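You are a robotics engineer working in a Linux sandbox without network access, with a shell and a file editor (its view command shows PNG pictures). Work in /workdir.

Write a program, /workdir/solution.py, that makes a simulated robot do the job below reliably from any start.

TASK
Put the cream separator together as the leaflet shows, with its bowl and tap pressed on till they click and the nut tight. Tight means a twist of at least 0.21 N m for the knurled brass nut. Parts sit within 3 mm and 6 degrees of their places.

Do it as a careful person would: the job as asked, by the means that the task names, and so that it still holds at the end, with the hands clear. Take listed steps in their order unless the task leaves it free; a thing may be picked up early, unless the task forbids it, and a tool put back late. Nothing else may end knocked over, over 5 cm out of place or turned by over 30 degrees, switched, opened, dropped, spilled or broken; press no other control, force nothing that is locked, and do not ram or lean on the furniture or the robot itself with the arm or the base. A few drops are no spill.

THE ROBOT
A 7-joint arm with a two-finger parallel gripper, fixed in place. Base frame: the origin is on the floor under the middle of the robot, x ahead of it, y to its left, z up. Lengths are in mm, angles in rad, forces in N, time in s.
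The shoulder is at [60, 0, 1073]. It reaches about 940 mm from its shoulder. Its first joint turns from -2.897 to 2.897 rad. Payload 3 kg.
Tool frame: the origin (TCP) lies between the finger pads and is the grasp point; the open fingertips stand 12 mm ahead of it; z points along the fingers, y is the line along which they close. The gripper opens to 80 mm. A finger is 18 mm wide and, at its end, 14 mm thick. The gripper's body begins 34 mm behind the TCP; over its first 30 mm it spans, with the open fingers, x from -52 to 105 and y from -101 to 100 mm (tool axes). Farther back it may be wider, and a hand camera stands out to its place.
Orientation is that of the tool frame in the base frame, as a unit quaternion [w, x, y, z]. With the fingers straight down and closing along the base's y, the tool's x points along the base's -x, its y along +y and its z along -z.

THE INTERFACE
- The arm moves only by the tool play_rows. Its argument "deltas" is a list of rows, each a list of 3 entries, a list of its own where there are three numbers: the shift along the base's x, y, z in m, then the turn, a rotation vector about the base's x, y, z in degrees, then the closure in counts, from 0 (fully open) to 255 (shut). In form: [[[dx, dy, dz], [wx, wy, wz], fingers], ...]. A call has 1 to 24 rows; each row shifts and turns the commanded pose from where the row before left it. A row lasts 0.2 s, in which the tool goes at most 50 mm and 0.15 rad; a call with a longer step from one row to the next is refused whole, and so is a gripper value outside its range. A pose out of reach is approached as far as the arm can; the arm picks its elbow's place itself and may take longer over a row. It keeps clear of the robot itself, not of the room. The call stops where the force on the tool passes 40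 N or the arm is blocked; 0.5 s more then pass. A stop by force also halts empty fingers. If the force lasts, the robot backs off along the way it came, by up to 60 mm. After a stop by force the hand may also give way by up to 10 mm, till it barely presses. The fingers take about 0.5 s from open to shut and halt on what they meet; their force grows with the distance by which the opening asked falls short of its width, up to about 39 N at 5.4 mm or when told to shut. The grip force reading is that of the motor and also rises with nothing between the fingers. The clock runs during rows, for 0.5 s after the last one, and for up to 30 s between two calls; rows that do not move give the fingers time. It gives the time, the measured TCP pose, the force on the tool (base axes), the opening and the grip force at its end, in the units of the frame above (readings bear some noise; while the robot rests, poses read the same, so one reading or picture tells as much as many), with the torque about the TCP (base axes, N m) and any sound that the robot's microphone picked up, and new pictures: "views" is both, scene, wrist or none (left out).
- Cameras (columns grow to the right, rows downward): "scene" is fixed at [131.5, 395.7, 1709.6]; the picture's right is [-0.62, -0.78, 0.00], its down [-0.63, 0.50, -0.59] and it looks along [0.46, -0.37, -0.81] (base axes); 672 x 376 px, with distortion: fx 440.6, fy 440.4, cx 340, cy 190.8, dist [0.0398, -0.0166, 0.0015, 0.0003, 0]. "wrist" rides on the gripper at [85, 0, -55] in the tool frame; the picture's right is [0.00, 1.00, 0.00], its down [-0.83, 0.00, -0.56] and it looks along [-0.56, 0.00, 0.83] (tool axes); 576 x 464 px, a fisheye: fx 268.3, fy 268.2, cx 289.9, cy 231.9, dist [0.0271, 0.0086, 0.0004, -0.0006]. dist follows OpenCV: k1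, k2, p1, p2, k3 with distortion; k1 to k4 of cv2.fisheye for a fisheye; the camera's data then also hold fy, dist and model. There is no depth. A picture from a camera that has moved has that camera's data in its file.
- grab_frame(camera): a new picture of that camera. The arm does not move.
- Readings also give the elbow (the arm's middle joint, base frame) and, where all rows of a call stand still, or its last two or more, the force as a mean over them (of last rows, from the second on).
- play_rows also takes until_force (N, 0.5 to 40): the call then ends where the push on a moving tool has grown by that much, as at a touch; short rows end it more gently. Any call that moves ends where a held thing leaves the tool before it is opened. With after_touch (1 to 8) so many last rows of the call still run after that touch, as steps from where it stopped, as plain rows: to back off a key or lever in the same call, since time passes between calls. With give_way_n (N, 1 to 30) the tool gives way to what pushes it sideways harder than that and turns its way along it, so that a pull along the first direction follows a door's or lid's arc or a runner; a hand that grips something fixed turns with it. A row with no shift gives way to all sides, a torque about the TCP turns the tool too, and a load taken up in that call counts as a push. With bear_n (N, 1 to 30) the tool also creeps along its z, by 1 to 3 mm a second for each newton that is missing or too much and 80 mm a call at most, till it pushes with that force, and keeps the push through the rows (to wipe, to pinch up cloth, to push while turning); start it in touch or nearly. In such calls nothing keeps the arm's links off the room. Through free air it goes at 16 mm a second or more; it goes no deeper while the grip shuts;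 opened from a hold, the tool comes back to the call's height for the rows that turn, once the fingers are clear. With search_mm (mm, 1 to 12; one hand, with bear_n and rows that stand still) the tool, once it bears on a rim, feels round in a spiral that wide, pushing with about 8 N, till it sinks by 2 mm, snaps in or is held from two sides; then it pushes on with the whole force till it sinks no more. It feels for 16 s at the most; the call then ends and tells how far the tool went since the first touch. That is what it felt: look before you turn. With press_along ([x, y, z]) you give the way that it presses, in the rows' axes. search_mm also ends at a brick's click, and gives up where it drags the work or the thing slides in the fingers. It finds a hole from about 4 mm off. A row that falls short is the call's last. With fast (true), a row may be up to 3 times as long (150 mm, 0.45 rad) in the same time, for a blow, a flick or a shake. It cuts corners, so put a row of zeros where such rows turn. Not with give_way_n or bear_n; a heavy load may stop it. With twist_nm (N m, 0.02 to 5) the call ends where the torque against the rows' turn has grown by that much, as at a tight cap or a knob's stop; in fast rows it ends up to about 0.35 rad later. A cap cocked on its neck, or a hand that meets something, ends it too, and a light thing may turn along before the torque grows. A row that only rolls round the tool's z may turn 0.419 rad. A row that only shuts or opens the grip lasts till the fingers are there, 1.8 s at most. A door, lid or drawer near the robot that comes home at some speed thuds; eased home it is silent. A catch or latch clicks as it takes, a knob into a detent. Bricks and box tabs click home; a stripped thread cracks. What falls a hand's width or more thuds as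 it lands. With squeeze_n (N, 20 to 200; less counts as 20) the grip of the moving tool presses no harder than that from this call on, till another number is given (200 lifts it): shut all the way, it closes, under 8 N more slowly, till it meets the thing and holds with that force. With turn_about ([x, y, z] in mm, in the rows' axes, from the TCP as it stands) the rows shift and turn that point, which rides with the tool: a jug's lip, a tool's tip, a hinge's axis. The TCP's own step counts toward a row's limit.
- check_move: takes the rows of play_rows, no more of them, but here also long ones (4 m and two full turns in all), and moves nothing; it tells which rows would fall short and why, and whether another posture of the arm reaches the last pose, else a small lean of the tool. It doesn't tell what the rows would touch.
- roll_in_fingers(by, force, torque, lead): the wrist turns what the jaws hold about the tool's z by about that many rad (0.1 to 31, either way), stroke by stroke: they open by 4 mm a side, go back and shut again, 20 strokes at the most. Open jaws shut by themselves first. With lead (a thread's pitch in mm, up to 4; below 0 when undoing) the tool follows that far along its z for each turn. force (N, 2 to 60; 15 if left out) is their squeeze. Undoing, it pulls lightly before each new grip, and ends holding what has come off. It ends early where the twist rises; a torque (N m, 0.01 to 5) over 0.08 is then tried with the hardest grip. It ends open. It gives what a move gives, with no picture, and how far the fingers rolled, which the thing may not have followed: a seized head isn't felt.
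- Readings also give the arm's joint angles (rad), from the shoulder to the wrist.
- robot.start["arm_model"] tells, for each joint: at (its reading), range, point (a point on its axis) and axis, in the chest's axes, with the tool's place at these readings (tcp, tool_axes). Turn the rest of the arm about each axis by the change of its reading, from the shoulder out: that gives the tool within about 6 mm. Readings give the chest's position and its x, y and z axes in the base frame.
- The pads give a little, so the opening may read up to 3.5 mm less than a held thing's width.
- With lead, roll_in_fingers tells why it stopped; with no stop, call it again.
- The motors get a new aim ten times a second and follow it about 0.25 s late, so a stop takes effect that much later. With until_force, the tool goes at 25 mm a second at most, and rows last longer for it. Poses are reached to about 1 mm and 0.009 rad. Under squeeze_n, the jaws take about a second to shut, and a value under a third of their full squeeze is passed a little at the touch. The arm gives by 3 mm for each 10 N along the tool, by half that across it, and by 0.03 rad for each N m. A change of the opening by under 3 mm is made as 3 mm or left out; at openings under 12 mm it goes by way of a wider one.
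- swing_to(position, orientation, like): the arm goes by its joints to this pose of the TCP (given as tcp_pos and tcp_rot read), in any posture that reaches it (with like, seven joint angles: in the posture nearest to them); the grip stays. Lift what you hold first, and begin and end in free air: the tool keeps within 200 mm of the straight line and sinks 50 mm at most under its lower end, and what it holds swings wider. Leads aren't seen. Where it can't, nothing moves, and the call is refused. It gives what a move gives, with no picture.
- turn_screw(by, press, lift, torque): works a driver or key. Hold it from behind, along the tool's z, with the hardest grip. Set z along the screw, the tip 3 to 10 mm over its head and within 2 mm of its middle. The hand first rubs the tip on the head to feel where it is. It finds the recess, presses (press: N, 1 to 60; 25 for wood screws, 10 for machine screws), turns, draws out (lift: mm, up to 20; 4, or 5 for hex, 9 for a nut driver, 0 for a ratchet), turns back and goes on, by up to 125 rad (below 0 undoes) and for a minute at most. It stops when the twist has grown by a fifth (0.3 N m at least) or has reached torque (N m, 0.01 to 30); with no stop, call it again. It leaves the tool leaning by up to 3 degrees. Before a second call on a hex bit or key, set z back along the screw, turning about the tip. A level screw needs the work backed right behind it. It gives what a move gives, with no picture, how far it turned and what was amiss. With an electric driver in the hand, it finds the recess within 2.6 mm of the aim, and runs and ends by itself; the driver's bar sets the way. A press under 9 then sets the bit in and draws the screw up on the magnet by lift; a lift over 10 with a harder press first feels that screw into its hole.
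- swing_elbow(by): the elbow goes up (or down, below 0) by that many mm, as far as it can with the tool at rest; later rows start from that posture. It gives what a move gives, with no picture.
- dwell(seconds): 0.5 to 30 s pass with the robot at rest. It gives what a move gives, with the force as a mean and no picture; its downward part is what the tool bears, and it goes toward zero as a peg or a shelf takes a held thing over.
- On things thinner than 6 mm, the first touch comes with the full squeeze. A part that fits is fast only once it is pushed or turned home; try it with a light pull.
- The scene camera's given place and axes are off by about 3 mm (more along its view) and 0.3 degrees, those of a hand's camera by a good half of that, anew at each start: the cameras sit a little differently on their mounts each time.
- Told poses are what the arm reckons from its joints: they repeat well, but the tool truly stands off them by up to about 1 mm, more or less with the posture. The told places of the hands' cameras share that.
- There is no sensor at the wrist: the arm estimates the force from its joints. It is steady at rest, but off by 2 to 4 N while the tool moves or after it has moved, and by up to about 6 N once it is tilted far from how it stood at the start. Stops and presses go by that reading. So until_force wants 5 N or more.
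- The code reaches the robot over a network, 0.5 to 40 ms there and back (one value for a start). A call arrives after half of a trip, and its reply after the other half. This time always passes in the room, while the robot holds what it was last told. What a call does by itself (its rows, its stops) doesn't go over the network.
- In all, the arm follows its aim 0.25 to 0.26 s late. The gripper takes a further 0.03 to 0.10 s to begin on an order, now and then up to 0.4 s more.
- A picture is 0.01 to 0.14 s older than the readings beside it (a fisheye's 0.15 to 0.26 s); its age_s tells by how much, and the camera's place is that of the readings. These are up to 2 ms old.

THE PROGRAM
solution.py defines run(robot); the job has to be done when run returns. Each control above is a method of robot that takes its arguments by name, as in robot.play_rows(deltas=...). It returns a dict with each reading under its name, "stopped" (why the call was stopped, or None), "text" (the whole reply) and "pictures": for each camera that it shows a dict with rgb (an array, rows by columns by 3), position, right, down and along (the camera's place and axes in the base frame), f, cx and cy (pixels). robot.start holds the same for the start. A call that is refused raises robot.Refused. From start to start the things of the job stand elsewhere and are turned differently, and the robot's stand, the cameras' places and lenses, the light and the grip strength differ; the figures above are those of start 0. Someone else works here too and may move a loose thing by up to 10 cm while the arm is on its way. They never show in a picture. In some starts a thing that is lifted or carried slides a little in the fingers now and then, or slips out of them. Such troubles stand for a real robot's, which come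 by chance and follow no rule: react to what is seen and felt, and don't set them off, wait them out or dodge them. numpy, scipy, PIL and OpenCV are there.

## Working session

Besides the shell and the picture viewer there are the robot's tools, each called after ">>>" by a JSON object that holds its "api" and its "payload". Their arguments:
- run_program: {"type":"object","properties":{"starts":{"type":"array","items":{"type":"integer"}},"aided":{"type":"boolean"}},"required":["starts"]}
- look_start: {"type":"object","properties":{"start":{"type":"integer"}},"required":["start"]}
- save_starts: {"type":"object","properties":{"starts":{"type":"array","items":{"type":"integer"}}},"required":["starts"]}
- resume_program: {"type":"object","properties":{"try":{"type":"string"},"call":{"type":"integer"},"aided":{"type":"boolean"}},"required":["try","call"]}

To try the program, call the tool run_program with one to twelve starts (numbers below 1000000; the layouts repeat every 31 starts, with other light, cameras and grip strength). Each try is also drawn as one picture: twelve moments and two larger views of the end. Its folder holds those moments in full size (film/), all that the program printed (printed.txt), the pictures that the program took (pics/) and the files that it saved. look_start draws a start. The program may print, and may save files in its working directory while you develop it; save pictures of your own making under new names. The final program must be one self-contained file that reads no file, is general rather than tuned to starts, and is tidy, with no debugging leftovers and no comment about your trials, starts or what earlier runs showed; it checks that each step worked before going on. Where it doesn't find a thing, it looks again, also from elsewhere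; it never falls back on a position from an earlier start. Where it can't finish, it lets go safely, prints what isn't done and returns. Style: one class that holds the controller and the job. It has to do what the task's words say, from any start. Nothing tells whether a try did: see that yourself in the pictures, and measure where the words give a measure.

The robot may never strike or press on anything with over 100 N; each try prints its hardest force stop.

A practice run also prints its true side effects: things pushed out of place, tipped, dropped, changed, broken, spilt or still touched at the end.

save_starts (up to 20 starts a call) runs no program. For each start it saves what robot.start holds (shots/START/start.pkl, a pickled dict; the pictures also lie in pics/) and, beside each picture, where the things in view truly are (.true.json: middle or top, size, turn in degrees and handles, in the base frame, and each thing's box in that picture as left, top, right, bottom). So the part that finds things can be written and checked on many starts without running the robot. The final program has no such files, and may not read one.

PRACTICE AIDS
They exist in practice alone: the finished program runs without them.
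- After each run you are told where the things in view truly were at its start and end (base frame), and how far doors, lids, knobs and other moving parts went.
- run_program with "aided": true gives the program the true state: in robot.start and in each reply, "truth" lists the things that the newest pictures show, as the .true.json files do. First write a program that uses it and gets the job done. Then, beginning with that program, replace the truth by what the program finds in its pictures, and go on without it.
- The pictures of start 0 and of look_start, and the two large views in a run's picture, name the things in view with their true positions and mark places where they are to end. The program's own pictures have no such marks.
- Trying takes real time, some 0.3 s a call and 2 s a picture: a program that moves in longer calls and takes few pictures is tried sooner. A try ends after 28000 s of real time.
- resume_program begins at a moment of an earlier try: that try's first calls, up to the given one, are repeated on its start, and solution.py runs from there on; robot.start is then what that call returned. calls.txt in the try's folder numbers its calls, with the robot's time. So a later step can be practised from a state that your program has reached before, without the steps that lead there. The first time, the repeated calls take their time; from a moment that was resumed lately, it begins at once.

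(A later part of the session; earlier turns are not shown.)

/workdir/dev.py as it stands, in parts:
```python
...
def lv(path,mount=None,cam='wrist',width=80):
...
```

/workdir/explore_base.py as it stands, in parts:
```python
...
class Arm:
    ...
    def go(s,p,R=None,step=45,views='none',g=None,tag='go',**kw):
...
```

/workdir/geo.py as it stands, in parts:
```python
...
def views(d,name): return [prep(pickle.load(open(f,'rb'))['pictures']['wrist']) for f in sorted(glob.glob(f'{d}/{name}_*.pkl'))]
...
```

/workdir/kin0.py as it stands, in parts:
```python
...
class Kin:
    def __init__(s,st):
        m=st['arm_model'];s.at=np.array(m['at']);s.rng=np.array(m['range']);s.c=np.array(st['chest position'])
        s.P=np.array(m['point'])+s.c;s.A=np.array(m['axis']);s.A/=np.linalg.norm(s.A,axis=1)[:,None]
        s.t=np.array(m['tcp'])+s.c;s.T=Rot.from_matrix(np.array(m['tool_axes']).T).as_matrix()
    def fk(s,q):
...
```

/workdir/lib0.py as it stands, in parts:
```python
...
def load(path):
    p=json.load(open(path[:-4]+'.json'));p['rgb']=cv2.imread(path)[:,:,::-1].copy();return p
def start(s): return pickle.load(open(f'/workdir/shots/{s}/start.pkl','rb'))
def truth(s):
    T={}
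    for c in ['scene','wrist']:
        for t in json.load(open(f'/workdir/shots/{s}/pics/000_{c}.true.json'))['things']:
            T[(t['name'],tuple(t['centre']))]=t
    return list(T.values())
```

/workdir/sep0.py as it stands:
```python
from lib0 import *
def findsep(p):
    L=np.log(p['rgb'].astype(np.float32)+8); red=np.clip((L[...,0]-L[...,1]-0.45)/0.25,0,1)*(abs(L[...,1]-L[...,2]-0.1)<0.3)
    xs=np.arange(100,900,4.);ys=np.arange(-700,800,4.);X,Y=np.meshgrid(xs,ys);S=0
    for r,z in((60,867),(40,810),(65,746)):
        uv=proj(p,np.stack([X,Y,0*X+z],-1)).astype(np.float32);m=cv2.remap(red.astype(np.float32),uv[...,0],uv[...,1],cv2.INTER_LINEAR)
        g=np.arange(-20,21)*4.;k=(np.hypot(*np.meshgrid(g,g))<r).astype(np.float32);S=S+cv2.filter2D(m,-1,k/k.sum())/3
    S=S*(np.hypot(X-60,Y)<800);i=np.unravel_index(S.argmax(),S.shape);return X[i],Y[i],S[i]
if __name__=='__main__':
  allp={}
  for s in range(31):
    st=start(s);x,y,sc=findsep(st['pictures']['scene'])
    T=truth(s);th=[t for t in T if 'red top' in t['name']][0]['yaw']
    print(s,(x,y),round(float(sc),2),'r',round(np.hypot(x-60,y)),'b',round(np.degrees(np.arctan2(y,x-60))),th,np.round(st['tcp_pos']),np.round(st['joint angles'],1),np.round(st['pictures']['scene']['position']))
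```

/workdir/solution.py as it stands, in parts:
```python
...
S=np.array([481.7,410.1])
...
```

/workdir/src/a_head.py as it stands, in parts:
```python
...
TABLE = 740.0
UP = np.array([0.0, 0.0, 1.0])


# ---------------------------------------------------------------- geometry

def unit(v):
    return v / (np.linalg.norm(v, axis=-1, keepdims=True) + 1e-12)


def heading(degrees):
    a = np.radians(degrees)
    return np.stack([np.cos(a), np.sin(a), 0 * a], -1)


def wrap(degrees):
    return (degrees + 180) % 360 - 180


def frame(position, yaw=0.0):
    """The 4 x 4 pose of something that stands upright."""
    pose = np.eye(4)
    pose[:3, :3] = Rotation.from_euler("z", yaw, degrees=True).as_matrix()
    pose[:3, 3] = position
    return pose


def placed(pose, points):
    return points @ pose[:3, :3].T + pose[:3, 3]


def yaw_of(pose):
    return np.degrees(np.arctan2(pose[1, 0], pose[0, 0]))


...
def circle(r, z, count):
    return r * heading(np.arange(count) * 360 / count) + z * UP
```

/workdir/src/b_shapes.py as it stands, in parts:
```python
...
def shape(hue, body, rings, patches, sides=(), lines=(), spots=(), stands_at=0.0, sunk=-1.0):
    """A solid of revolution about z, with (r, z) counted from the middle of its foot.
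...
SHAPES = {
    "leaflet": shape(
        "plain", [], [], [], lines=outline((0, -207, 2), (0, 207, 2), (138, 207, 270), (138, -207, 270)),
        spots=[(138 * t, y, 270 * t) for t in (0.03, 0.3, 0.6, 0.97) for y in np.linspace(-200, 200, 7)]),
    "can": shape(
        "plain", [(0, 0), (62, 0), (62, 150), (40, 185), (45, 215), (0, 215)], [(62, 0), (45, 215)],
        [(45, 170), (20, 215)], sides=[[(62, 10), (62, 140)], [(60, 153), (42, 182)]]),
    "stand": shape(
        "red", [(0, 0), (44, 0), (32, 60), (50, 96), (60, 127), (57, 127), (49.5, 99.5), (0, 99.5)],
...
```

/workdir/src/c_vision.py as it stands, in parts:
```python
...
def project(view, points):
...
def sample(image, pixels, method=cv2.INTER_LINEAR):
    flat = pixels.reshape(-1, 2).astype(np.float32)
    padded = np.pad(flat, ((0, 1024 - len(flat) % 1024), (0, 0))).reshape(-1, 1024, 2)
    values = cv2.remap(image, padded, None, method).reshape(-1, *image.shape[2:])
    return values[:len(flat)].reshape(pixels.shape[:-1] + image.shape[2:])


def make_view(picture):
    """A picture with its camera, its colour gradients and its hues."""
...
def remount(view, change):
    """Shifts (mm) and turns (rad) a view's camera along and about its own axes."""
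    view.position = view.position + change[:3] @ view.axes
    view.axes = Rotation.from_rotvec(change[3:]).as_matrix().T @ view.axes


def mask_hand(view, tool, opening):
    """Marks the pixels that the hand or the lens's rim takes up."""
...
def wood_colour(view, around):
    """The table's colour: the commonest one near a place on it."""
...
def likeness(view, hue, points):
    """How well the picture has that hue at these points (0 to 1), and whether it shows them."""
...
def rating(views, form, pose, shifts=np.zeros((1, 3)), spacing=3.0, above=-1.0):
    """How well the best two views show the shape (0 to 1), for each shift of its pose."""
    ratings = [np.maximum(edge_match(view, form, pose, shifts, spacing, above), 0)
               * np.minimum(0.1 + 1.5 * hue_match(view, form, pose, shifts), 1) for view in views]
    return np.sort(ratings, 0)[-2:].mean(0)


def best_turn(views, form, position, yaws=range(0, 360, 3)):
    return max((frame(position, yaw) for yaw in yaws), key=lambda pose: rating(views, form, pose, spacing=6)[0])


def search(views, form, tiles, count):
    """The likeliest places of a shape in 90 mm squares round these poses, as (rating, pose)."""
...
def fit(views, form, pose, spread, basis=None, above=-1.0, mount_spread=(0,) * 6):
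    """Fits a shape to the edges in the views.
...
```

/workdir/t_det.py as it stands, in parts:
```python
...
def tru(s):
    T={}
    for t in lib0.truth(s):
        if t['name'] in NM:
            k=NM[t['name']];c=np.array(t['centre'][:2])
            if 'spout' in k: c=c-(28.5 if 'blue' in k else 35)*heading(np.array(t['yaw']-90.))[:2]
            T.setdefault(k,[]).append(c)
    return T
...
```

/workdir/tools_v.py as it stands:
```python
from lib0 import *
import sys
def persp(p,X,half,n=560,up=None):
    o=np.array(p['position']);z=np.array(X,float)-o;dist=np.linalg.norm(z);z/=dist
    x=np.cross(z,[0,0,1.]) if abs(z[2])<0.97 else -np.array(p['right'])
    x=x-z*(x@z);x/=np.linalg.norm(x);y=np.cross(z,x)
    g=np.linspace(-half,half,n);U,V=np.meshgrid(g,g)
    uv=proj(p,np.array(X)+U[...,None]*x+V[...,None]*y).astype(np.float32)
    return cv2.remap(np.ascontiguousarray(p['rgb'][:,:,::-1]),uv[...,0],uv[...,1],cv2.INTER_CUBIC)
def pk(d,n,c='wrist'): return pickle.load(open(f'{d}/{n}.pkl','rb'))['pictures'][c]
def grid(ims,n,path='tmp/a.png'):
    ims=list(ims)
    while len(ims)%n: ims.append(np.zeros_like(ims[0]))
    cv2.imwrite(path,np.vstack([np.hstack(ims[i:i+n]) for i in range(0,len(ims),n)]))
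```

View /workdir/tmp/a.png

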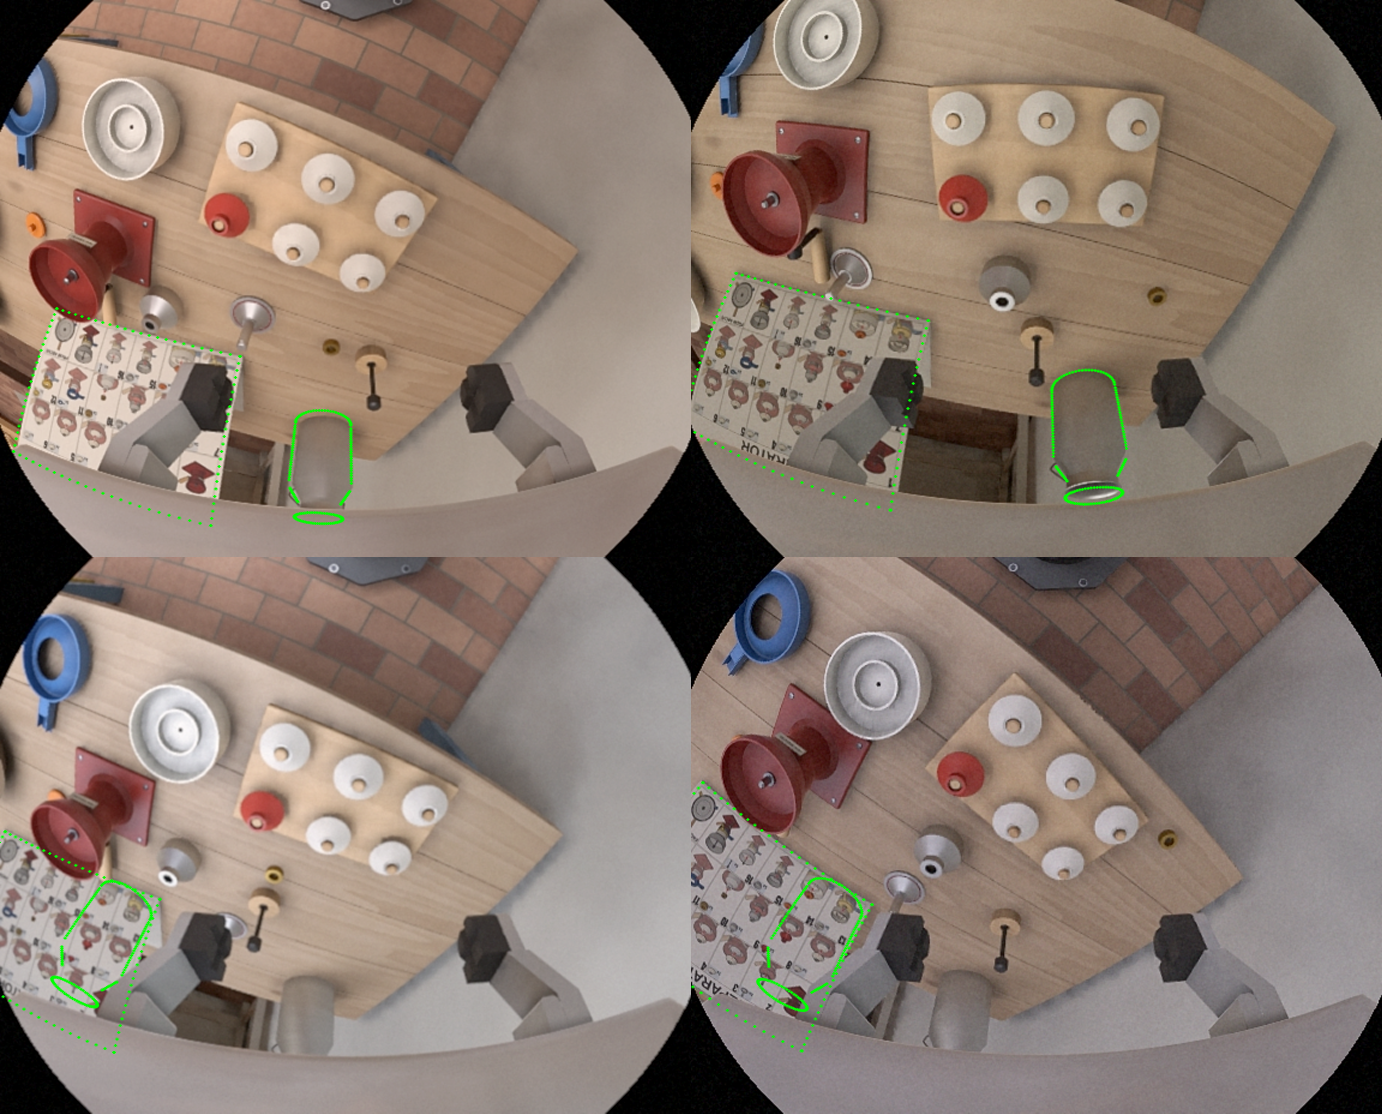

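```bash
cd /workdir; python3 - <<'E'
s=open('src/b_shapes.py').read()
a=s.index('    "can": shape(');b=s.index('    "stand": shape(')
s=s[:a]+s[b:]
s+='''

def step(kind, seat, tip, opening, width, wall=0.0, roll=0.0, pitches=(0,), squeeze=200, turn=None):
    """One step of the leaflet.

    The part's foot ends seat above the table, turned by turn from the crank if that matters.
    The fingertips take it tip above its foot: across its middle, where it is width wide,
    or by its wall at that radius, rolled to the wall's slope.
    """
    return SimpleNamespace(kind=kind, form=SHAPES[kind], seat=seat, tip=tip, opening=opening, width=width,
                           wall=wall, roll=roll, pitches=pitches, squeeze=squeeze, turn=turn, pose=None, seated=False)


def leaflet_steps():
    slanted = (0, -12, 12, -24, 24, -36, 36)
    return [
        step("base", 104.5, 48, 40, 15.5, pitches=slanted),
        *(step("white disc", 111.4 + 3.9 * i, -6, 74, 57.5, squeeze=20) for i in range(5)),
        step("red disc", 131, -6, 74, 57.5, squeeze=20),
        step("hood", 109.4, 47.5, 50, 29, pitches=slanted),
        step("nut", 167.4, 1.5, 46, 26, pitches=slanted),
        step("blue spout", 121.7, 22.5, 12, 2, wall=59.5, turn=125),
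        step("yellow spout", 142.2, 18.5, 12, 2, wall=59.5, turn=-125),
        step("chamber", 162.1, 23.4, 66, 57.5),
        step("float", 184, 11, 32, 11, pitches=slanted),
        step("tank", 202, 60.5, 30, 3, wall=93.5, roll=6),
        step("tap", 211.8, 86, 44, 21, pitches=slanted),
    ]
'''
open('src/b_shapes.py','w').write(s)
s=open('src/a_head.py').read()
s=s.replace('''def yaw_of(pose):''','''def raised(pose, height):
    return frame(height * UP) @ pose


def yaw_of(pose):''')
open('src/a_head.py','w').write(s)
E
cat > src/d_arm.py <<'E'
# ---------------------------------------------------------------- arm and room

def tool_pose(position, yaw, pitch=0.0, roll=0.0):
    """Fingers down, closing across the heading yaw; pitch tips them forward and roll to the left."""
    pose = frame(position, yaw)
    pose[:3, :3] = pose[:3, :3] @ Rotation.from_euler("xy", [roll, -pitch], degrees=True).as_matrix() * [-1, 1, -1]
    return pose


def make_arm(start):
    model, chest = start["arm_model"], np.array(start["chest position"])
    tool = frame(chest + model["tcp"])
    tool[:3, :3] = Rotation.from_matrix(np.transpose(model["tool_axes"])).as_matrix()
    return SimpleNamespace(rest=np.array(model["at"]), limits=np.array(model["range"]), tool=tool,
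                           points=chest + model["point"], axes=unit(np.array(model["axis"])))


def forward(arm, joints):
    """The tool's poses and the joints' points and axes, for rows of joint angles."""
    chain = np.tile(np.eye(4), (len(joints), 1, 1))
    link, points, axes = chain.copy(), [], []
    for point, axis, angles in zip(arm.points, arm.axes, (joints - arm.rest).T):
        points.append(chain[:, :3, :3] @ point + chain[:, :3, 3])
        axes.append(chain[:, :3, :3] @ axis)
        link[:, :3, :3] = Rotation.from_rotvec(angles[:, None] * axis).as_matrix()
        link[:, :3, 3] = point - link[:, :3, :3] @ point
        chain = chain @ link
    return chain @ arm.tool, np.stack(points, 1), np.stack(axes, 1)


def postures(arm, poses, swivels, seed=None):
    """Joint angles for these tool poses with the third joint at swivels, and the room (rad) left to their limits."""
    out = poses[:, :3, 3] - arm.points[0]
    bearings, yaws = np.arctan2(out[:, 1], out[:, 0]), np.arctan2(-poses[:, 1, 0], -poses[:, 0, 0])
    joints = np.tile([0, 0.4, 0, 1.9, 0, 0.9, 0] if seed is None else seed, (len(poses), 1))
    joints[:, 2] = swivels
    if seed is None:
        middle = arm.limits[6].mean()
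        joints[:, 0] = bearings - 0.7 * swivels
        joints[:, 6] = middle + np.radians(wrap(np.degrees(bearings - yaws - middle)))
    for _ in range(20):
        tools, points, axes = forward(arm, joints)
        errors = np.hstack([(poses - tools)[:, :3, 3] / 500,
                            np.cross(tools[:, :3, :3], poses[:, :3, :3], axis=1).sum(2) / 2])
        slopes = np.concatenate([np.cross(axes, tools[:, None, :3, 3] - points) / 500, axes], 2)
        slopes[:, 2] = 0
        steps = slopes @ np.linalg.solve(slopes.transpose(0, 2, 1) @ slopes + 1e-3 * np.eye(6), errors[..., None])
        joints += np.clip(steps[..., 0], -0.3, 0.3)
        joints[:, 3] = np.maximum(joints[:, 3], STRETCHED)
    room = np.minimum(joints - arm.limits[:, 0], arm.limits[:, 1] - joints).min(1)
    return joints, np.where(np.abs(errors).max(1) < 2e-3, np.minimum(room, joints[:, 3] - STRETCHED), -1)


def hand_balls():
    """Balls (x, y, z, radius) round the gripper's body and the camera, in the tool frame."""
    return np.array(
        [(0, y, -56, 24) for y in np.linspace(-80, 80, 9)] + [(0, y, -75, 32) for y in np.linspace(-72, 72, 7)]
        + [(-31, y, -60, 23) for y in (-28, 0, 28)] + [(90, 0, -64, 25), (55, 0, -80, 22), (0, 0, -125, 46)]
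        + [(*point, 30) for point in circle(58, -132, 8)], float)


def finger_balls(opening):
    return np.array([(x, side * (opening / 2 + y), z, r) for side in (-1, 1)
                     for x, y, z, r in ((-3, 7, 5, 7.5), (3, 7, 5, 7.5), (0, 9, -10, 10), (0, 14, -25, 13))])


def part_balls(form, pose):
    """Balls round a part."""
    r = min(form.radius, form.height / 2, 15)
    points = [circle(form.radius - r, z, int(form.radius / 5)) for z in np.linspace(r, form.height - r, 3)]
    points = placed(pose, np.vstack(points + [form.spots[np.abs(form.spots[:, 0]) > form.radius]]))
    return np.c_[points, np.full(len(points), r)]


def block(pose, low, high, corner=0.0):
    """An obstacle: a box between two corners in the frame pose, with its upright edges rounded."""
    low, high = np.array(low, float), np.array(high, float)
    return SimpleNamespace(inverse=np.linalg.inv(pose @ frame((low + high) / 2)), half=(high - low) / 2, corner=corner)


def post(pose, radius, height):
    return block(pose, (-radius, -radius, 0), (radius, radius, height), radius)


def part_blocks(form, pose):
    blocks = [post(pose, form.radius, form.height)]
    if len(form.lines):
        blocks.append(block(pose, (0, -12, 0), (form.lines[..., 0].max() + 4, 12, form.height)))
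    return blocks


def distances(points, blocks):
    """How far each point lies outside the nearest block."""
    nearest = np.full(points.shape[:-1], 500.0)
    for one in blocks:
        x, y, z = np.moveaxis(np.abs(placed(one.inverse, points)) - one.half + (one.corner, one.corner, 0), -1, 0)
        flat = np.hypot(np.maximum(x, 0), np.maximum(y, 0)) + np.minimum(np.maximum(x, y), 0) - one.corner
        solid = np.hypot(np.maximum(flat, 0), np.maximum(z, 0)) + np.minimum(np.maximum(flat, z), 0)
        nearest = np.minimum(nearest, solid)
    return nearest


def clearances(arm, joints, blocks, tips):
    """For rows of joint angles, the gap that is left beyond a safety margin.

    tips are further balls in the tool frame, which may come close to the table.
    """
    tools, points, axes = forward(arm, joints)
    links = np.array([(260, 0, 60), (320, 0, 60), (384, 0, 60), (60, 85, 40), (120, 85, 40), (180, 85, 40),
                      (0, 85, 55), (0, 0, 58)])
    body = hand_balls() + (0, 0, 0, 6)
    carried = np.vstack([body, tips])
    centres = np.concatenate([
        points[:, 4:5] - links[:, :1] * axes[:, 4:5] + links[:, 1:2] * axes[:, 5:6], points[:, 6:],
        carried[:, :3] @ tools[:, :3, :3].transpose(0, 2, 1) + tools[:, None, :3, 3]], 1)
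    radii = np.r_[links[:, 2] + 12, 62, carried[:, 3]]
    over_table = (centres[..., 2] - TABLE - radii)[:, :len(radii) - len(tips)]
    return np.minimum((distances(centres, blocks) - radii).min(1), over_table.min(1))


def best_postures(arm, poses, blocks, tips, rise=0.0):
    """The best joint angles for each tool pose, and their cost; the tool can also rise from there."""
    swivels = np.repeat(SWIVELS, len(poses))
    poses = np.tile(poses, (len(SWIVELS), 1, 1))
    joints, room = postures(arm, poses, swivels)
    room = np.minimum(room, postures(arm, raised(poses, rise), swivels)[1])
    gaps = np.full(len(poses), -99.0)
    if (room > 0.05).any():
        gaps[room > 0.05] = clearances(arm, joints[room > 0.05], blocks, tips)
    costs = (8 * np.abs(swivels) + 40 * np.maximum(0.4 - room, 0) + np.maximum(20 - gaps, 0) ** 2 / 15
             + np.where(gaps < 0, BLOCKED - 20 * gaps, 0)).reshape(len(SWIVELS), -1)
    best, index = costs.argmin(0), np.arange(costs.shape[1])
    return joints.reshape(len(SWIVELS), -1, 7)[best, index], costs[best, index]


def overhead(arm, pose, joints, height):
    """Joint angles that hold the tool over its pose at that height, drawn in as far as the reach needs."""
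    inward = -unit((pose[:3, 3] - arm.points[0]) * (1, 1, 0))
    poses = np.array([frame(inward * pull) @ raised(pose, height - pose[2, 3]) for pull in range(0, 300, 20)])
    options, room = postures(arm, poses, joints[2], joints)
    return options[np.argmax(np.minimum(room, 0.1) + np.minimum(options[:, 3], STRETCHED + 0.25))]


def route(arm, start, end, blocks, tips):
    """The lowest clear way between two postures: the postures over both ends, and the gap it leaves."""
    ends = np.array([start, end])
    poses = forward(arm, ends)[0]
    wanted = min(15, clearances(arm, ends, blocks, tips).min() - 1)
    options = []
    for height in np.arange(poses[:, 2, 3].max(), 1300, 30):
        over = [overhead(arm, pose, joints, height) for pose, joints in zip(poses, ends)]
        path = np.vstack([np.linspace(start, over[0], 12), np.linspace(*over, 50), np.linspace(over[1], end, 12)])
        options.append((*over, clearances(arm, path, blocks, tips).min() - wanted))
        if options[-1][2] >= 0:
            break
    return max(options, key=lambda option: option[2])


def grasps(part):
    """Tool poses that take a part, and how awkward each one is."""
    poses, costs = [], []
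    for yaw in range(0, 360, 15):
        for pitch in part.pitches:
            for side in (-1, 1) if part.wall else (0,):
                slant = np.radians(abs(pitch))
                height = part.tip + 12 * np.cos(slant) + 10 * np.sin(slant)
                out = heading(yaw - 90.0 * side)
                if part.turn is not None:
                    spout = part.pose[:3, 0]
                    if out @ spout > 0.75 or heading(float(yaw)) @ spout > 0.35:
                        continue
                poses.append(tool_pose(part.pose[:3, 3] + part.wall * out + height * UP, yaw, pitch, side * part.roll))
                costs.append(abs(pitch))
    return np.array(poses), np.array(costs, float)
E
python3 - <<'E'
s=open('/workdir/src/a_head.py').read()
s=s.replace('''UP = np.array([0.0, 0.0, 1.0])
''','''UP = np.array([0.0, 0.0, 1.0])
STRETCHED = 0.6                      # the elbow's angle (rad) at which the reach ends
SWIVELS = (0, -0.5, 0.5, -1.0, 1.0)  # angles (rad) of the third joint that are tried
BLOCKED = 1000                       # from this cost on a pose isn't clear
''')
open('/workdir/src/a_head.py','w').write(s)
E
python3 - <<'E'
from t_det import *
from sep0 import findsep
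for s in range(31):
    T=lib0.truth(s);x,y,_=findsep(lib0.start(s)['pictures']['scene']);th=[t for t in T if 'red top' in t['name']][0]['yaw']+90;th=45*round(th/45)
    P=np.linalg.inv(frame((x,y,0),th));t=tru(s)
    print(s,th,len(T),' '.join('%s%s'%(k[:3],placed(P,np.r_[t[k][0],0])[:2].round().astype(int).tolist()) for k in('base','hood','nut','tap','float','tank') if k in t))
E
```

```text
0 0 15 bas[48, 250] hoo[92, 101] nut[59, 388] tap[57, 459] flo[36, -174] tan[55, -382]
1 45 16 bas[-107, 515] hoo[112, 148] nut[184, 342] tap[52, 356] flo[149, 53] tan[59, -360]
2 45 16 bas[207, 295] hoo[144, 133] nut[-16, 139] tap[73, 456] flo[148, -62] tan[29, -347]
3 45 16 bas[151, 50] hoo[103, 288] nut[77, 514] tap[190, 357] flo[49, -212] tan[25, -383]
4 45 16 bas[180, 350] hoo[91, 214] nut[6, 373] tap[70, 315] flo[-8, -195] tan[59, -375]
5 45 16 bas[75, 515] hoo[133, -74] nut[122, 76] tap[81, 277] flo[35, -155] tan[71, -351]
6 0 16 bas[-10, 296] hoo[168, 292] nut[67, 233] tap[43, 419] flo[72, 140] tan[63, -397]
7 45 15 bas[189, 251] hoo[57, 136] nut[13, 288] tap[78, 293] flo[64, -119] tan[36, -322]
8 45 16 bas[120, 40] hoo[2, 202] nut[23, 304] tap[25, 426] flo[136, -149] tan[11, -356]
9 45 16 bas[143, 175] hoo[-46, 121] nut[78, 421] tap[43, 296] flo[139, -102] tan[42, -380]
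10 45 16 bas[115, 216] hoo[144, -47] nut[164, 434] tap[66, 405] flo[90, -149] tan[64, -378]
11 45 16 bas[33, 303] hoo[53, 177] nut[40, 451] tap[163, 373] flo[110, -162] tan[76, -387]
12 45 16 bas[132, 230] hoo[8, 233] nut[-221, 476] tap[71, 404] flo[84, -128] tan[26, -402]
13 45 16 bas[-72, 488] hoo[70, 134] nut[87, 269] tap[132, 369] flo[137, -61] tan[57, -364]
14 0 16 bas[115, 198] hoo[165, 47] nut[161, 276] tap[101, 388] flo[112, -97] tan[36, -373]
15 -45 16 bas[-10, 206] hoo[171, 62] nut[-107, 67] tap[-252, 412] flo[106, -61] tan[261, -161]
16 45 16 bas[171, 263] hoo[131, 97] nut[83, 264] tap[120, 400] flo[128, -86] tan[72, -290]
17 0 15 bas[39, 152] hoo[149, 48] nut[154, 271] tap[119, 352] flo[141, -160] tan[12, -362]
18 0 16 bas[114, 162] hoo[158, 56] nut[-70, 136] tap[60, 454] flo[90, -119] tan[49, -383]
19 0 16 bas[142, -72] hoo[112, 261] nut[-41, 481] tap[78, 447] flo[1, -205] tan[29, -370]
20 45 16 bas[170, 339] hoo[61, 188] nut[153, 186] tap[64, 304] flo[149, 33] tan[43, -367]
21 45 16 bas[146, 178] hoo[37, 227] nut[64, 130] tap[201, 386] flo[35, -191] tan[62, -371]
22 45 16 bas[139, 55] hoo[99, 228] nut[-235, 255] tap[85, 399] flo[139, -124] tan[33, -414]
23 45 16 bas[91, 257] hoo[112, 80] nut[83, 171] tap[72, 373] flo[129, -95] tan[66, -411]
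24 0 16 bas[258, 323] hoo[77, 192] nut[159, 217] tap[73, 372] flo[144, -21] tan[59, -282]
25 45 16 bas[128, 192] hoo[150, 368] nut[-14, 256] tap[-34, 365] flo[48, -185] tan[-5, -395]
26 0 15 bas[101, 334] hoo[143, -51] nut[116, 173] tap[129, 457] flo[27, -133] tan[69, -329]
27 45 15 bas[100, 95] hoo[140, 281] nut[58, 215] tap[47, 374] flo[129, -133] tan[51, -399]
28 0 16 bas[33, 233] hoo[147, 204] nut[-82, 505] tap[84, 347] flo[153, -24] tan[41, -314]
29 45 16 bas[63, 185] hoo[125, 56] nut[-250, 198] tap[26, 306] flo[84, -122] tan[28, -467]
30 45 16 bas[217, 310] hoo[97, 230] nut[49, 407] tap[182, 430] flo[2, -127] tan[21, -385]
```

```bash
cd /workdir; python3 - <<'E'
s=open('src/b_shapes.py').read()
s=s.replace('''    "stand": shape(''','''    "can": shape(
        "plain", [(0, 0), (62, 0), (62, 150), (40, 185), (45, 215), (0, 215)], [(62, 0), (45, 215)],
        [(45, 170), (20, 215)], sides=[[(62, 10), (62, 140)], [(60, 153), (42, 182)]]),
    "stand": shape(''')
open('src/b_shapes.py','w').write(s)
E
cat > t_leaf.py <<'E'
from dev import *
C=pickle.load(open('tmp/cal.pkl','rb'));ims=[]
for s,(P,m) in C.items():
    V=[lv('runs/010_start%d/%s.pkl'%(s,n),m) for n in ('sur_0','sur_1','sur_2')];w=wood_colour(V[0],P[:3,3])
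    for v in V: v.wood=w
    pic=lib0.start(s)['pictures']['scene'];S=make_view(pic);S.rgb=pic['rgb'];S.wood=wood_colour(S,P[:3,3])
    G=SHAPES['can'];out=[]
    for W in ([S],V+[S]):
        Q=search(W,G,[frame(placed(P,np.array((f,l,0.)))) for f in range(135,450,90) for l in range(-585,600,90) if abs(l)>300],2)
        Q=[fit(W,G,q,(4,4,0,0,0,0))[:2] for _,q in Q]
        out.append([(round(float(a),2),(np.linalg.inv(P)@q)[:2,3].round().tolist()) for a,q in Q])
    L=np.arange(-900,901,10.);pts=placed(P,np.stack(np.meshgrid(np.arange(-200,201,20.),L,[0]),-1)[:,:,0])
    ends=[]
    for W in ([S],V):
        wood=np.max([likeness(v,'wood',pts)[0] for v in W],0).mean(1)>.5;ends.append((L[wood].min(),L[wood].max()))
    print(s,*out,np.array(ends).tolist())
E
python3 t_leaf.py
```

```text
0 [(0.6, [321.0, 480.0]), (0.41, [308.0, 482.0])] [(0.43, [329.0, 480.0]), (0.24, [347.0, 493.0])] [[-660.0, 680.0], [-740.0, 670.0]]
1 [(0.61, [326.0, 466.0]), (0.53, [317.0, 449.0])] [(0.42, [331.0, 474.0]), (0.34, [346.0, 495.0])] [[-620.0, 660.0], [-880.0, 670.0]]
2 [(0.62, [316.0, 465.0]), (0.56, [308.0, 451.0])] [(0.53, [316.0, 467.0]), (0.47, [329.0, 480.0])] [[-520.0, 660.0], [-730.0, 670.0]]
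3 [(0.67, [326.0, 467.0]), (0.55, [317.0, 453.0])] [(0.49, [328.0, 479.0]), (0.47, [324.0, 475.0])] [[-620.0, 660.0], [-740.0, 660.0]]
4 [(0.6, [329.0, 471.0]), (0.56, [321.0, 457.0])] [(0.5, [328.0, 481.0]), (0.37, [324.0, 462.0])] [[-600.0, 660.0], [-900.0, 660.0]]
5 [(0.59, [321.0, 480.0]), (0.51, [314.0, 467.0])] [(0.41, [330.0, 480.0]), (0.44, [311.0, 462.0])] [[-590.0, 680.0], [-730.0, 670.0]]
6 [(0.59, [324.0, 475.0]), (0.5, [316.0, 462.0])] [(0.49, [325.0, 478.0]), (0.31, [315.0, 462.0])] [[-590.0, 670.0], [-900.0, 670.0]]
7 [(0.67, [325.0, 478.0]), (0.59, [317.0, 463.0])] [(0.52, [327.0, 480.0]), (0.35, [317.0, 463.0])] [[-600.0, 670.0], [-670.0, 670.0]]
9 [(0.64, [335.0, 494.0]), (0.51, [322.0, 476.0])] [(0.33, [335.0, 493.0]), (0.3, [325.0, 479.0])] [[-650.0, 690.0], [-750.0, 670.0]]
10 [(0.49, [316.0, 465.0]), (0.31, [251.0, 617.0])] [(0.33, [315.0, 470.0]), (0.24, [330.0, 479.0])] [[-660.0, 900.0], [-670.0, 900.0]]
11 [(0.68, [319.0, 471.0]), (0.58, [310.0, 459.0])] [(0.54, [321.0, 474.0]), (0.31, [306.0, 469.0])] [[-650.0, 660.0], [-870.0, 670.0]]
12 [(0.58, [333.0, 489.0]), (0.48, [324.0, 469.0])] [(0.26, [330.0, 481.0]), (0.25, [329.0, 480.0])] [[-570.0, 680.0], [-780.0, 670.0]]
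```

```bash
cd /workdir; cat >> src/c_vision.py <<'E'


def red_column(view):
    """Where a red thing of the stand's height and width is on the table, and how well it matches."""
    hue = view.colour[..., 0] - np.median(view.colour[..., 0])
    red = np.clip((hue - 0.27) / 0.25, 0, 1) * (np.abs(view.colour[..., 1] - np.median(view.colour[..., 1])) < 0.3)
    ground = np.stack(np.meshgrid(np.arange(0, 900, 4.0), np.arange(-800, 800, 4.0), [TABLE]), -1)[:, :, 0]
    spread, match = np.hypot(*np.meshgrid(*[np.arange(-80, 81, 4)] * 2)), 0
    for radius, height in ((65, 6), (40, 70), (60, 127)):
        disc = (spread < radius) / (spread < radius).sum()
        match += cv2.filter2D(sample(red.astype(np.float32), project(view, ground + height * UP)), -1, disc) / 3
    match *= np.linalg.norm(ground[..., :2], axis=2) < 860
    return match.max(), ground.reshape(-1, 3)[match.argmax()]


def refit(views, form, pose, play=3.0):
    """The rating and pose of a part that stands upright near this pose."""
    turns = len(form.lines) > 0
    return fit(views, form, pose, (play, play, 0, 0, 0, play * turns), above=form.sunk)[:2]


def look_for(views, form, stand, count):
    """The likeliest poses of a part anywhere on the table, as (rating, pose)."""
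    tiles = [frame(placed(stand, np.array([ahead, left, form.stands_at])))
             for ahead in range(-225, 300, 85) for left in range(-595, 600, 85)]
    found = search(views, form, tiles, count)
    return [refit(views, form, best_turn(views, form, pose[:3, 3]) if len(form.lines) else pose) for _, pose in found]


def find_leaflet(views, stand):
    shifts = np.array([stand[:3, :3] @ (ahead, left, 0) for ahead in range(-70, 71, 5) for left in range(-180, 181, 6)])
    poses = [stand @ frame((200, 0, 0), yaw) for yaw in range(-16, 17, 2)]
    ratings = np.array([rating(views, SHAPES["leaflet"], pose, shifts, 6) for pose in poses])
    i, j = np.unravel_index(ratings.argmax(), ratings.shape)
    return frame(shifts[j]) @ poses[i]


def wood_at(views, points):
    """Whether some view shows bare wood at these points of the table."""
    return np.max([likeness(view, "wood", points)[0] for view in views], 0) > 0.5
E
cat > src/e_job.py <<'E'
# ---------------------------------------------------------------- the job

class Assembler:
    """Moves the arm, keeps track of the things on the table and follows the leaflet.

    A step that fails raises LookupError if a new look at the table may help, else RuntimeError.
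    """

    def __init__(self, robot):
        self.robot, self.reading = robot, robot.start
        self.arm = make_arm(robot.start)
        self.aim, self.opening, self.clicked = self.tool(), 80, False
        self.camera = placed(np.linalg.inv(self.aim), np.array(robot.start["pictures"]["wrist"]["position"]))
        self.mount, self.wood, self.stand = np.zeros(6), None, None
        self.parts, self.fixtures, self.crank, self.wall, self.views, self.doubted = leaflet_steps(), [], [], [], [], []
        self.held, self.hold = None, None

    # ------------------------------------------------------------ moving

    def tool(self):
        pose = frame(self.reading["tcp_pos"])
        pose[:3, :3] = Rotation.from_quat(np.roll(self.reading["tcp_rot"], -1)).as_matrix()
        return pose

    def joints(self):
        return np.array(self.reading["joint angles"])

    def note(self, reply):
        """Takes in a reply and tells whether the call went all the way."""
        self.reading = reply
        self.clicked |= any(line.startswith("heard") and ("snap" in line or "click" in line)
                            for line in reply["text"].splitlines())
        if reply["stopped"] or "out of reach" in reply["text"]:
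            self.aim = self.tool()
            return False
        return True

    def move(self, pose, step=45.0, **options):
        """Goes straight to a tool pose and tells whether it got there."""
        shift = (pose - self.aim)[:3, 3]
        turn = Rotation.from_matrix(pose[:3, :3] @ self.aim[:3, :3].T).as_rotvec(degrees=True)
        count = int(np.ceil(max(np.linalg.norm(shift) / step, np.linalg.norm(turn) / 8, 1)))
        row = [(shift / count / 1000).tolist(), (turn / count).tolist(), round(255 * (1 - self.opening / 80))]
        self.aim = pose
        return all(self.note(self.robot.play_rows(deltas=[row] * min(24, count - done), **options))
                   for done in range(0, count, 24))

    def grip(self, opening, **options):
        self.opening = opening
        self.move(self.aim, **options)

    def touch(self, pose, step=4.0):
        """Goes to a tool pose unless it meets something, and tells how far above the pose it ends."""
        for _ in range(3):
            before = self.tool()[2, 3]
            self.move(pose, step, until_force=7)
            height = self.tool()[2, 3]
            if height - pose[2, 3] < 5 or before - height < 4:
                break
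        return height - pose[2, 3]

    def swing(self, joints, pose=None):
        """Goes by the joints to a posture, in stages that keep near the straight line."""
        path = forward(self.arm, np.linspace(self.joints(), joints, 13))[0]
        places = path[:, :3, 3]
        if (np.linalg.norm(places - np.linspace(places[0], places[-1], 13), axis=1).max() > 150
                or places[:, 2].min() < places[[0, -1], 2].min() - 35):
            return self.swing((self.joints() + joints) / 2) and self.swing(joints, pose)
        self.aim = path[-1] if pose is None else pose
        quaternion = np.roll(Rotation.from_matrix(self.aim[:3, :3]).as_quat(), 1)
        return self.note(self.robot.swing_to(position=self.aim[:3, 3].tolist(), orientation=quaternion.tolist(),
                                             like=joints.tolist()))

    def travel(self, pose, like=None):
        """Goes to a tool pose over whatever is in the way, in a posture near like."""
        blocks, tips = self.obstacles(self.held), finger_balls(self.opening)
        if self.held:
            tips = np.vstack([tips, part_balls(self.held.form, self.hold)])
        if like is None:
            like = best_postures(self.arm, pose[None], blocks, tips)[0][0]
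        end = postures(self.arm, pose[None], like[2], like)[0][0]
        first, last, _ = route(self.arm, self.joints(), end, blocks, tips)
        rises, sinks = np.abs(first - self.joints()).max() > 0.02, np.abs(last - end).max() > 0.02
        if not ((not rises or self.move(forward(self.arm, first[None])[0][0]))
                and (self.swing(last) and self.move(pose) if sinks else self.swing(end, pose))):
            raise LookupError("the arm was stopped on its way")

    def obstacles(self, *ignored):
        blocks = self.fixtures + self.crank + self.wall
        for part in self.parts:
            if part.pose is not None and not any(part is other for other in ignored):
                blocks += part_blocks(part.form, part.pose)
        return blocks

    # ------------------------------------------------------------ looking

    def look(self):
        self.move(self.aim, views="wrist")
        view = make_view(self.reading["pictures"]["wrist"])
        view.position, view.wood = placed(self.tool(), self.camera), self.wood
        remount(view, self.mount)
        mask_hand(view, self.tool(), self.reading["gripper_width"])
        return view

    def look_from(self, turn, inward, yaw, height=1080):
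        """A view from a place given by its bearing and distance relative to the stand's."""
        shoulder = self.arm.points[0] * (1, 1, 0)
        x, y, _ = self.stand[:3, 3] - shoulder
        bearing = np.degrees(np.arctan2(y, x)) + turn
        place = shoulder + max(np.hypot(x, y) - inward, 380) * heading(bearing) + height * UP
        self.travel(tool_pose(place, bearing + yaw))
        return self.look()

    def spot_stand(self):
        """Finds the stand in the scene camera's picture, with the arm swung aside if need be."""
        picture = self.robot.start["pictures"]["scene"]
        for turn in (-0.9, 1.8, 0):
            scene = make_view(picture)
            match, place = red_column(scene)
            if match > 0.4:
                self.stand, scene.wood = frame(place), wood_colour(scene, place)
                return scene
            self.swing(self.joints() + (turn, 0, 0, 0, 0, 0, 0))
            picture = self.robot.grab_frame(camera="scene")["pictures"]["scene"]
        raise RuntimeError("the separator's stand isn't to be seen")

    def survey(self):
        """Measures the stand and the camera's seat, then finds the obstacles and the parts."""
        scene = self.spot_stand()
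        wide = [self.look_from(*place) for place in (LOOKOUTS[1], LOOKOUTS[2], LOOKOUTS[0])]
        close = [self.look_from(0, 0, yaw, 950) for yaw in (-90, 0, 90, 180)]
        self.wood = np.median([wood_colour(view, self.stand[:3, 3]) for view in wide], 0)
        for view in wide + close:
            view.wood = self.wood
        self.calibrate(wide + close)
        cans = search([scene], SHAPES["can"], [frame(placed(self.stand, np.array([ahead, side * left, 0])))
                                               for ahead in (270, 355) for left in (340, 425, 510) for side in (-1, 1)], 2)
        self.fixtures = [post(pose, 75, 220) for match, pose in cans if match > 0.3] + [
            block(find_leaflet(wide, self.stand) @ Rotation_pose, (0, -212, 0), (150, 212, 308)),
            block(self.stand, (-65, -75, 0), (65, 75, 6)), post(self.stand, 60, 127)]
        self.crank = [block(self.stand, (55, -12, 10), (88, 12, 92)), block(self.stand, (86, -11, 12), (168, 11, 34))]
        self.find_parts(wide + close[-1:])

    def calibrate(self, views):
        form = SHAPES["stand"]
        cup = SimpleNamespace(**{**vars(form), "lines": []})
        _, pose, _ = fit(views[-4:], cup, self.stand, (8, 8, 0, 0, 0, 0))
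        _, pose, self.mount = fit(views, cup, pose, (3, 3, 0, 0, 0, 0), mount_spread=(2.5,) * 3 + (0.2,) * 3)
        x, y, _ = pose[:3, 3] - self.arm.points[0]
        pose = best_turn(views, form, pose[:3, 3], np.degrees(np.arctan2(y, x)) + np.arange(-88, 89, 2))
        match, self.stand, change = fit(views, form, pose, (1, 1, 0, 0, 0, 1.5), mount_spread=(1,) * 3 + (0.15,) * 3)
        self.mount = self.mount + change
        if match < 0.35:
            raise RuntimeError("the separator's stand doesn't look as it should")

    def find_parts(self, views=()):
        """Finds all loose parts, and looks from further places while one is missing."""
        self.views = list(views) or [self.look_from(*place) for place in LOOKOUTS[:3]]
        for place in LOOKOUTS[3:]:
            if self.match_parts():
                break
            self.views.append(self.look_from(*place))
        else:
            self.match_parts()
        lefts = [placed(np.linalg.inv(self.stand), part.pose[:3, 3])[1] for part in self.parts if part.pose is not None]
        strips = placed(self.stand, np.stack(np.meshgrid(range(-200, 201, 20), range(0, 900, 10), [0]), -1)[:, :, 0])
        end = 10 * np.flatnonzero(wood_at(self.views, strips).mean(1) > 0.5).max(initial=0)
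        end = np.clip(end, max(lefts, default=0) + 55, max(lefts, default=0) + 160)
        self.wall = [block(self.stand, (-300, end, 0), (500, end + 100, 900))]

    def match_parts(self):
        """Gives each loose part the best matching place that is left, and tells whether all got one."""
        loose, found = [part for part in self.parts if not part.seated], []
        for kind in dict.fromkeys(part.kind for part in loose):
            form, group = SHAPES[kind], [part for part in loose if part.kind == kind]
            options = [refit(self.views, form, part.pose) for part in group if part.pose is not None]
            if self.doubts(kind, options) or sum(match > 0.45 for match, _ in options) < len(group):
                options += look_for(self.views, form, self.stand, len(group) + 3)
            found += [(match - 0.15 * self.doubts(kind, [(match, pose)]), kind, pose) for match, pose in options]
        taken = [(self.stand, 55)]
        for part in loose:
            part.pose = None
        for match, kind, pose in sorted(found, key=lambda entry: -entry[0]):
            part = next((part for part in loose if part.kind == kind and part.pose is None), None)
            if part and match > 0.3 and all(np.linalg.norm((pose - other)[:2, 3]) > radius + part.form.radius - 20
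                                            for other, radius in taken):
                part.pose = pose
                taken.append((pose, part.form.radius + 10))
                foot = raised(pose, -part.form.stands_at)
                if part.form.stands_at:
                    self.fixtures += [post(foot, 50, 14), post(foot, 9, 57)]
                if part.form.sunk > 0:
                    self.fixtures.append(post(foot, 26, part.form.sunk))
        return all(part.pose is not None for part in loose)

    def doubts(self, kind, options):
        """How often a close look has failed to show this kind of part at these places."""
        return sum(kind == other and np.linalg.norm(pose[:3, 3] - place) < 10
                   for _, pose in options for other, place in self.doubted)

    def measure_held(self):
        """Fits the held part to a new picture."""
        part, view, tool = self.held, self.look(), self.tool()
        basis = frame(tool[:3, 3], np.degrees(np.arctan2(-tool[0, 1], tool[1, 1])))
        spread = (2, 1.5, 2.5, 2, 3, 3) if part.wall else (3, 1, 3, 1, 3, 0)
        match, pose, _ = fit([view], part.form, tool @ self.hold, spread, basis)
        if match < 0.25 or abs(self.reading["gripper_width"] - part.width) > 6:
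            raise LookupError(f"the {part.kind} isn't in the fingers")
        self.hold = np.linalg.inv(tool) @ pose
        return view

    # ------------------------------------------------------------ handling

    def choose_grasp(self, part, goal=None):
        """The best tool pose for taking a part, its joint angles and its cost."""
        poses, costs = grasps(part)
        blocks = self.obstacles(part)
        joints, pose_costs = best_postures(self.arm, poses, blocks, finger_balls(part.opening), part.rise)
        costs += pose_costs + 2 * np.abs(joints[:, 6] - self.joints()[6])
        if part.turn is not None and goal is not None:
            costs += best_postures(self.arm, goal @ np.linalg.inv(part.pose) @ poses, blocks, np.zeros((0, 4)), 80)[1]
        best = costs.argmin()
        return poses[best], joints[best], costs[best]

    def pick(self, part, goal):
        """Takes a part, lifts it and measures how it lies in the fingers."""
        self.grip(part.opening)
        for _ in range(3):
            grasp, joints, cost = self.choose_grasp(part, goal)
            if cost > BLOCKED + 160:
                raise LookupError(f"there is no room to take the {part.kind}")
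            self.travel(raised(grasp, part.rise), joints)
            before = part.pose
            match, pose = refit([self.look()], part.form, before, 5)
            if match < 0.3:
                self.doubted.append((part.kind, before[:3, 3]))
                raise LookupError(f"the {part.kind} isn't where it was")
            part.pose, grasp = pose, pose @ np.linalg.inv(before) @ grasp
            if np.linalg.norm((pose - before)[:3, 3]) < 8:
                break
        if np.linalg.norm((raised(grasp, part.rise) - self.aim)[:3, 3]) > 2:
            self.move(raised(grasp, part.rise))
        if self.touch(grasp, 5) > 3:
            raise LookupError(f"the fingers met something on their way to the {part.kind}")
        self.grip(0, squeeze_n=part.squeeze)
        if abs(self.reading["gripper_width"] - part.width) > 5:
            raise LookupError(f"the fingers missed the {part.kind}")
        self.held, self.hold = part, np.linalg.inv(self.tool()) @ part.pose
        slide = next(way for far in range(0, 200, 6) for way in circle(far, 0, 8)
                     if distances((part.pose[:3, 3] + way) * (1, 1, 0) + (TABLE + 23) * UP, self.crank) > part.form.radius + 3)
        if slide.any() and part.pose[2, 3] < TABLE + 35:
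            self.move(frame(slide + 2 * UP) @ self.aim, 8)
        self.move(raised(self.aim, part.rise), 20)
        self.measure_held()

    def carry(self, goal, height):
        """Brings the held part to that height over its goal, and returns the goal turned as suits the arm."""
        part = self.held
        goals = np.array([goal @ frame(0 * UP, yaw) for yaw in (range(0, 360, 10) if part.turn is None else (0,))])
        narrow = [other for other in self.parts if other.seated and other.form.radius < 40]
        joints, costs = best_postures(self.arm, goals @ np.linalg.inv(self.hold), self.obstacles(part, *narrow),
                                      np.zeros((0, 4)), height)
        best = np.argmin(costs + 6 * np.abs(joints[:, 6] - (-2 if part.kind == "nut" else -0.4)))
        self.travel(raised(goals[best], height) @ np.linalg.inv(self.hold), joints[best])
        return goals[best]

    def line_up(self, pose):
        """Brings the held part to a pose, as measured in pictures."""
        for _ in range(3):
            self.measure_held()
            wanted = pose @ np.linalg.inv(self.hold)
            off = np.linalg.norm((self.tool() @ self.hold - pose)[:3, 3])
            self.move(wanted @ np.linalg.inv(self.tool()) @ self.aim)
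            if off < 2.5:
                break

    def release(self, part):
        self.aim = self.aim if self.reading["stopped"] else self.aim
        self.held = None
        self.grip(part.opening)
        self.move(raised(self.aim, part.rise), 20)

    def press_home(self, part):
        """Presses the held part down until it clicks."""
        for _ in range(12):
            if self.clicked or self.reading["contact_force"][2] > 33:
                break
            self.move(raised(self.aim, -2.5), 1.25)
        self.move(raised(self.aim, (self.tool() - self.aim)[2, 3]))
        if not self.clicked:
            raise RuntimeError(f"the {part.kind} didn't click")

    def tighten(self):
        for _ in range(6):
            self.note(self.robot.roll_in_fingers(by=10, force=20, torque=0.3, lead=1.5))
            self.aim = self.tool()
            if "twist" in self.reading["text"]:
                return
        raise RuntimeError("the nut didn't get tight")

    def goal_of(self, part):
        """Where a part belongs: centred on the one that it goes onto, else on the stand."""
        parent = next((other.pose for other in self.parts if other.kind == PARENTS.get(part.kind)), self.stand)
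        return frame((*parent[:2, 3], TABLE + part.seat), yaw_of(self.stand) + (part.turn or 0))

    def seat(self, part):
        """Puts the held part on the separator."""
        goal = self.goal_of(part)
        top = max([TABLE + 127] + [other.pose[2, 3] + other.form.height for other in self.parts if other.seated])
        goal = self.carry(goal, top + 20 - goal[2, 3])
        lead_in, stop = SEATING[part.kind]
        for _ in range(3):
            if top + 20 - goal[2, 3] > lead_in + 25:
                self.measure_held()
                self.move(raised(goal, lead_in + 8) @ np.linalg.inv(self.hold))
            self.line_up(raised(goal, lead_in + 8))
            self.clicked = False
            drop = (self.tool() @ self.hold - goal)[2, 3] - stop
            if self.touch(raised(self.aim, -drop)) < 7:
                break
            self.move(raised(self.aim, top + 20 - (self.tool() @ self.hold)[2, 3]))
        else:
            raise RuntimeError(f"the {part.kind} doesn't go on")
        if part.kind in ("base", "tap"):
            self.press_home(part)
        if part.kind == "nut":
            self.tighten()
        self.release(part)
        match, part.pose, _ = fit([self.look()], part.form, goal, (1.5, 1.5, 2, 1.5, 1.5, 2 * (part.turn is not None)))
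        part.seated = True

    def set_aside(self, part):
        raise RuntimeError("no staging")

    def install(self, part):
        """Does one step of the leaflet, with a new look at the table after each mishap."""
        for _ in range(4):
            try:
                if part.pose is None:
                    self.find_parts()
                if part.pose is None:
                    raise RuntimeError(f"the {part.kind} isn't to be seen")
                self.pick(part, self.goal_of(part))
                return self.seat(part)
            except LookupError as trouble:
                print(f"Trying again, as {trouble}.")
                self.release(part)
                self.find_parts()
        raise RuntimeError(f"the {part.kind} couldn't be put on")

    def run(self):
        try:
            self.survey()
            for part in self.parts:
                self.install(part)
            print("The separator is together.")
        except (RuntimeError, LookupError, self.robot.Refused) as trouble:
            print(f"Stopped, as {trouble}. Not put on:", ", ".join(part.kind for part in self.parts if not part.seated))


def run(robot):
    Assembler(robot).run()
E
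python3 - <<'E'
s=open('/workdir/src/e_job.py').read()
s=s.replace("find_leaflet(wide, self.stand) @ Rotation_pose","find_leaflet(wide, self.stand) @ lean")
s=s.replace('''        self.fixtures = [post(pose, 75''','''        lean = np.eye(4)
        lean[:3, :3] = Rotation.from_euler("y", np.arctan2(138, 270)).as_matrix()
        self.fixtures = [post(pose, 75''')
s=s.replace('''        self.aim = self.aim if self.reading["stopped"] else self.aim
''','')
open('/workdir/src/e_job.py','w').write(s)
s=open('/workdir/src/b_shapes.py').read()
s=s.replace('''    return SimpleNamespace(kind=kind, form=SHAPES[kind], seat=seat, tip=tip, opening=opening, width=width,
                           wall=wall, roll=roll, pitches=pitches, squeeze=squeeze, turn=turn, pose=None, seated=False)
''','''    form = SHAPES[kind]
    return SimpleNamespace(kind=kind, form=form, seat=seat, tip=tip, opening=opening, width=width, wall=wall, roll=roll,
                           pitches=pitches, squeeze=squeeze, turn=turn, rise=form.height - tip + 35, pose=None, seated=False)
''')
s+='''

PARENTS = {"white disc": "base", "red disc": "base", "hood": "base", "nut": "base", "float": "chamber", "tap": "tank"}
# How far above its seat a part first meets its guide, and how far above it it is let go.
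SEATING = {"base": (22, -3), "white disc": (67, 0), "red disc": (47, 0), "hood": (69, -3), "nut": (11, 5), "blue spout": (58, -3),
           "yellow spout": (38, -3), "chamber": (18, -3), "float": (24, -3), "tank": (8, -3), "tap": (16, -3)}
LOOKOUTS = [(0, 150, 0), (32, 120, 0), (-30, 100, 0), (0, 0, 180), (25, 0, 150), (-25, 0, -100), (50, 100, 30)]
'''
open('/workdir/src/b_shapes.py','w').write(s)
E
cat > t_red.py <<'E'
from dev import *
from sep0 import findsep
o=[]
for s in range(31):
    p=lib0.start(s)['pictures']['scene'];m,c=red_column(make_view(p));x,y,sc=findsep(p);o.append((round(float(m),2),int(np.hypot(c[0]-x,c[1]-y))))
print(o)
E
python3 t_red.py
```

```text
[(0.88, 0), (0.97, 0), (0.96, 0), (0.92, 0), (0.97, 0), (0.97, 0), (0.96, 0), (0.97, 5), (0.94, 4), (0.96, 4), (0.88, 0), (0.94, 5), (0.98, 0), (0.95, 5), (0.94, 0), (0.97, 0), (0.93, 0), (0.85, 5), (0.81, 0), (0.98, 0), (0.95, 0), (0.95, 0), (0.95, 4), (0.7, 17), (0.98, 0), (0.95, 0), (0.9, 4), (0.79, 8), (0.95, 5), (0.97, 4), (0.94, 0)]
```

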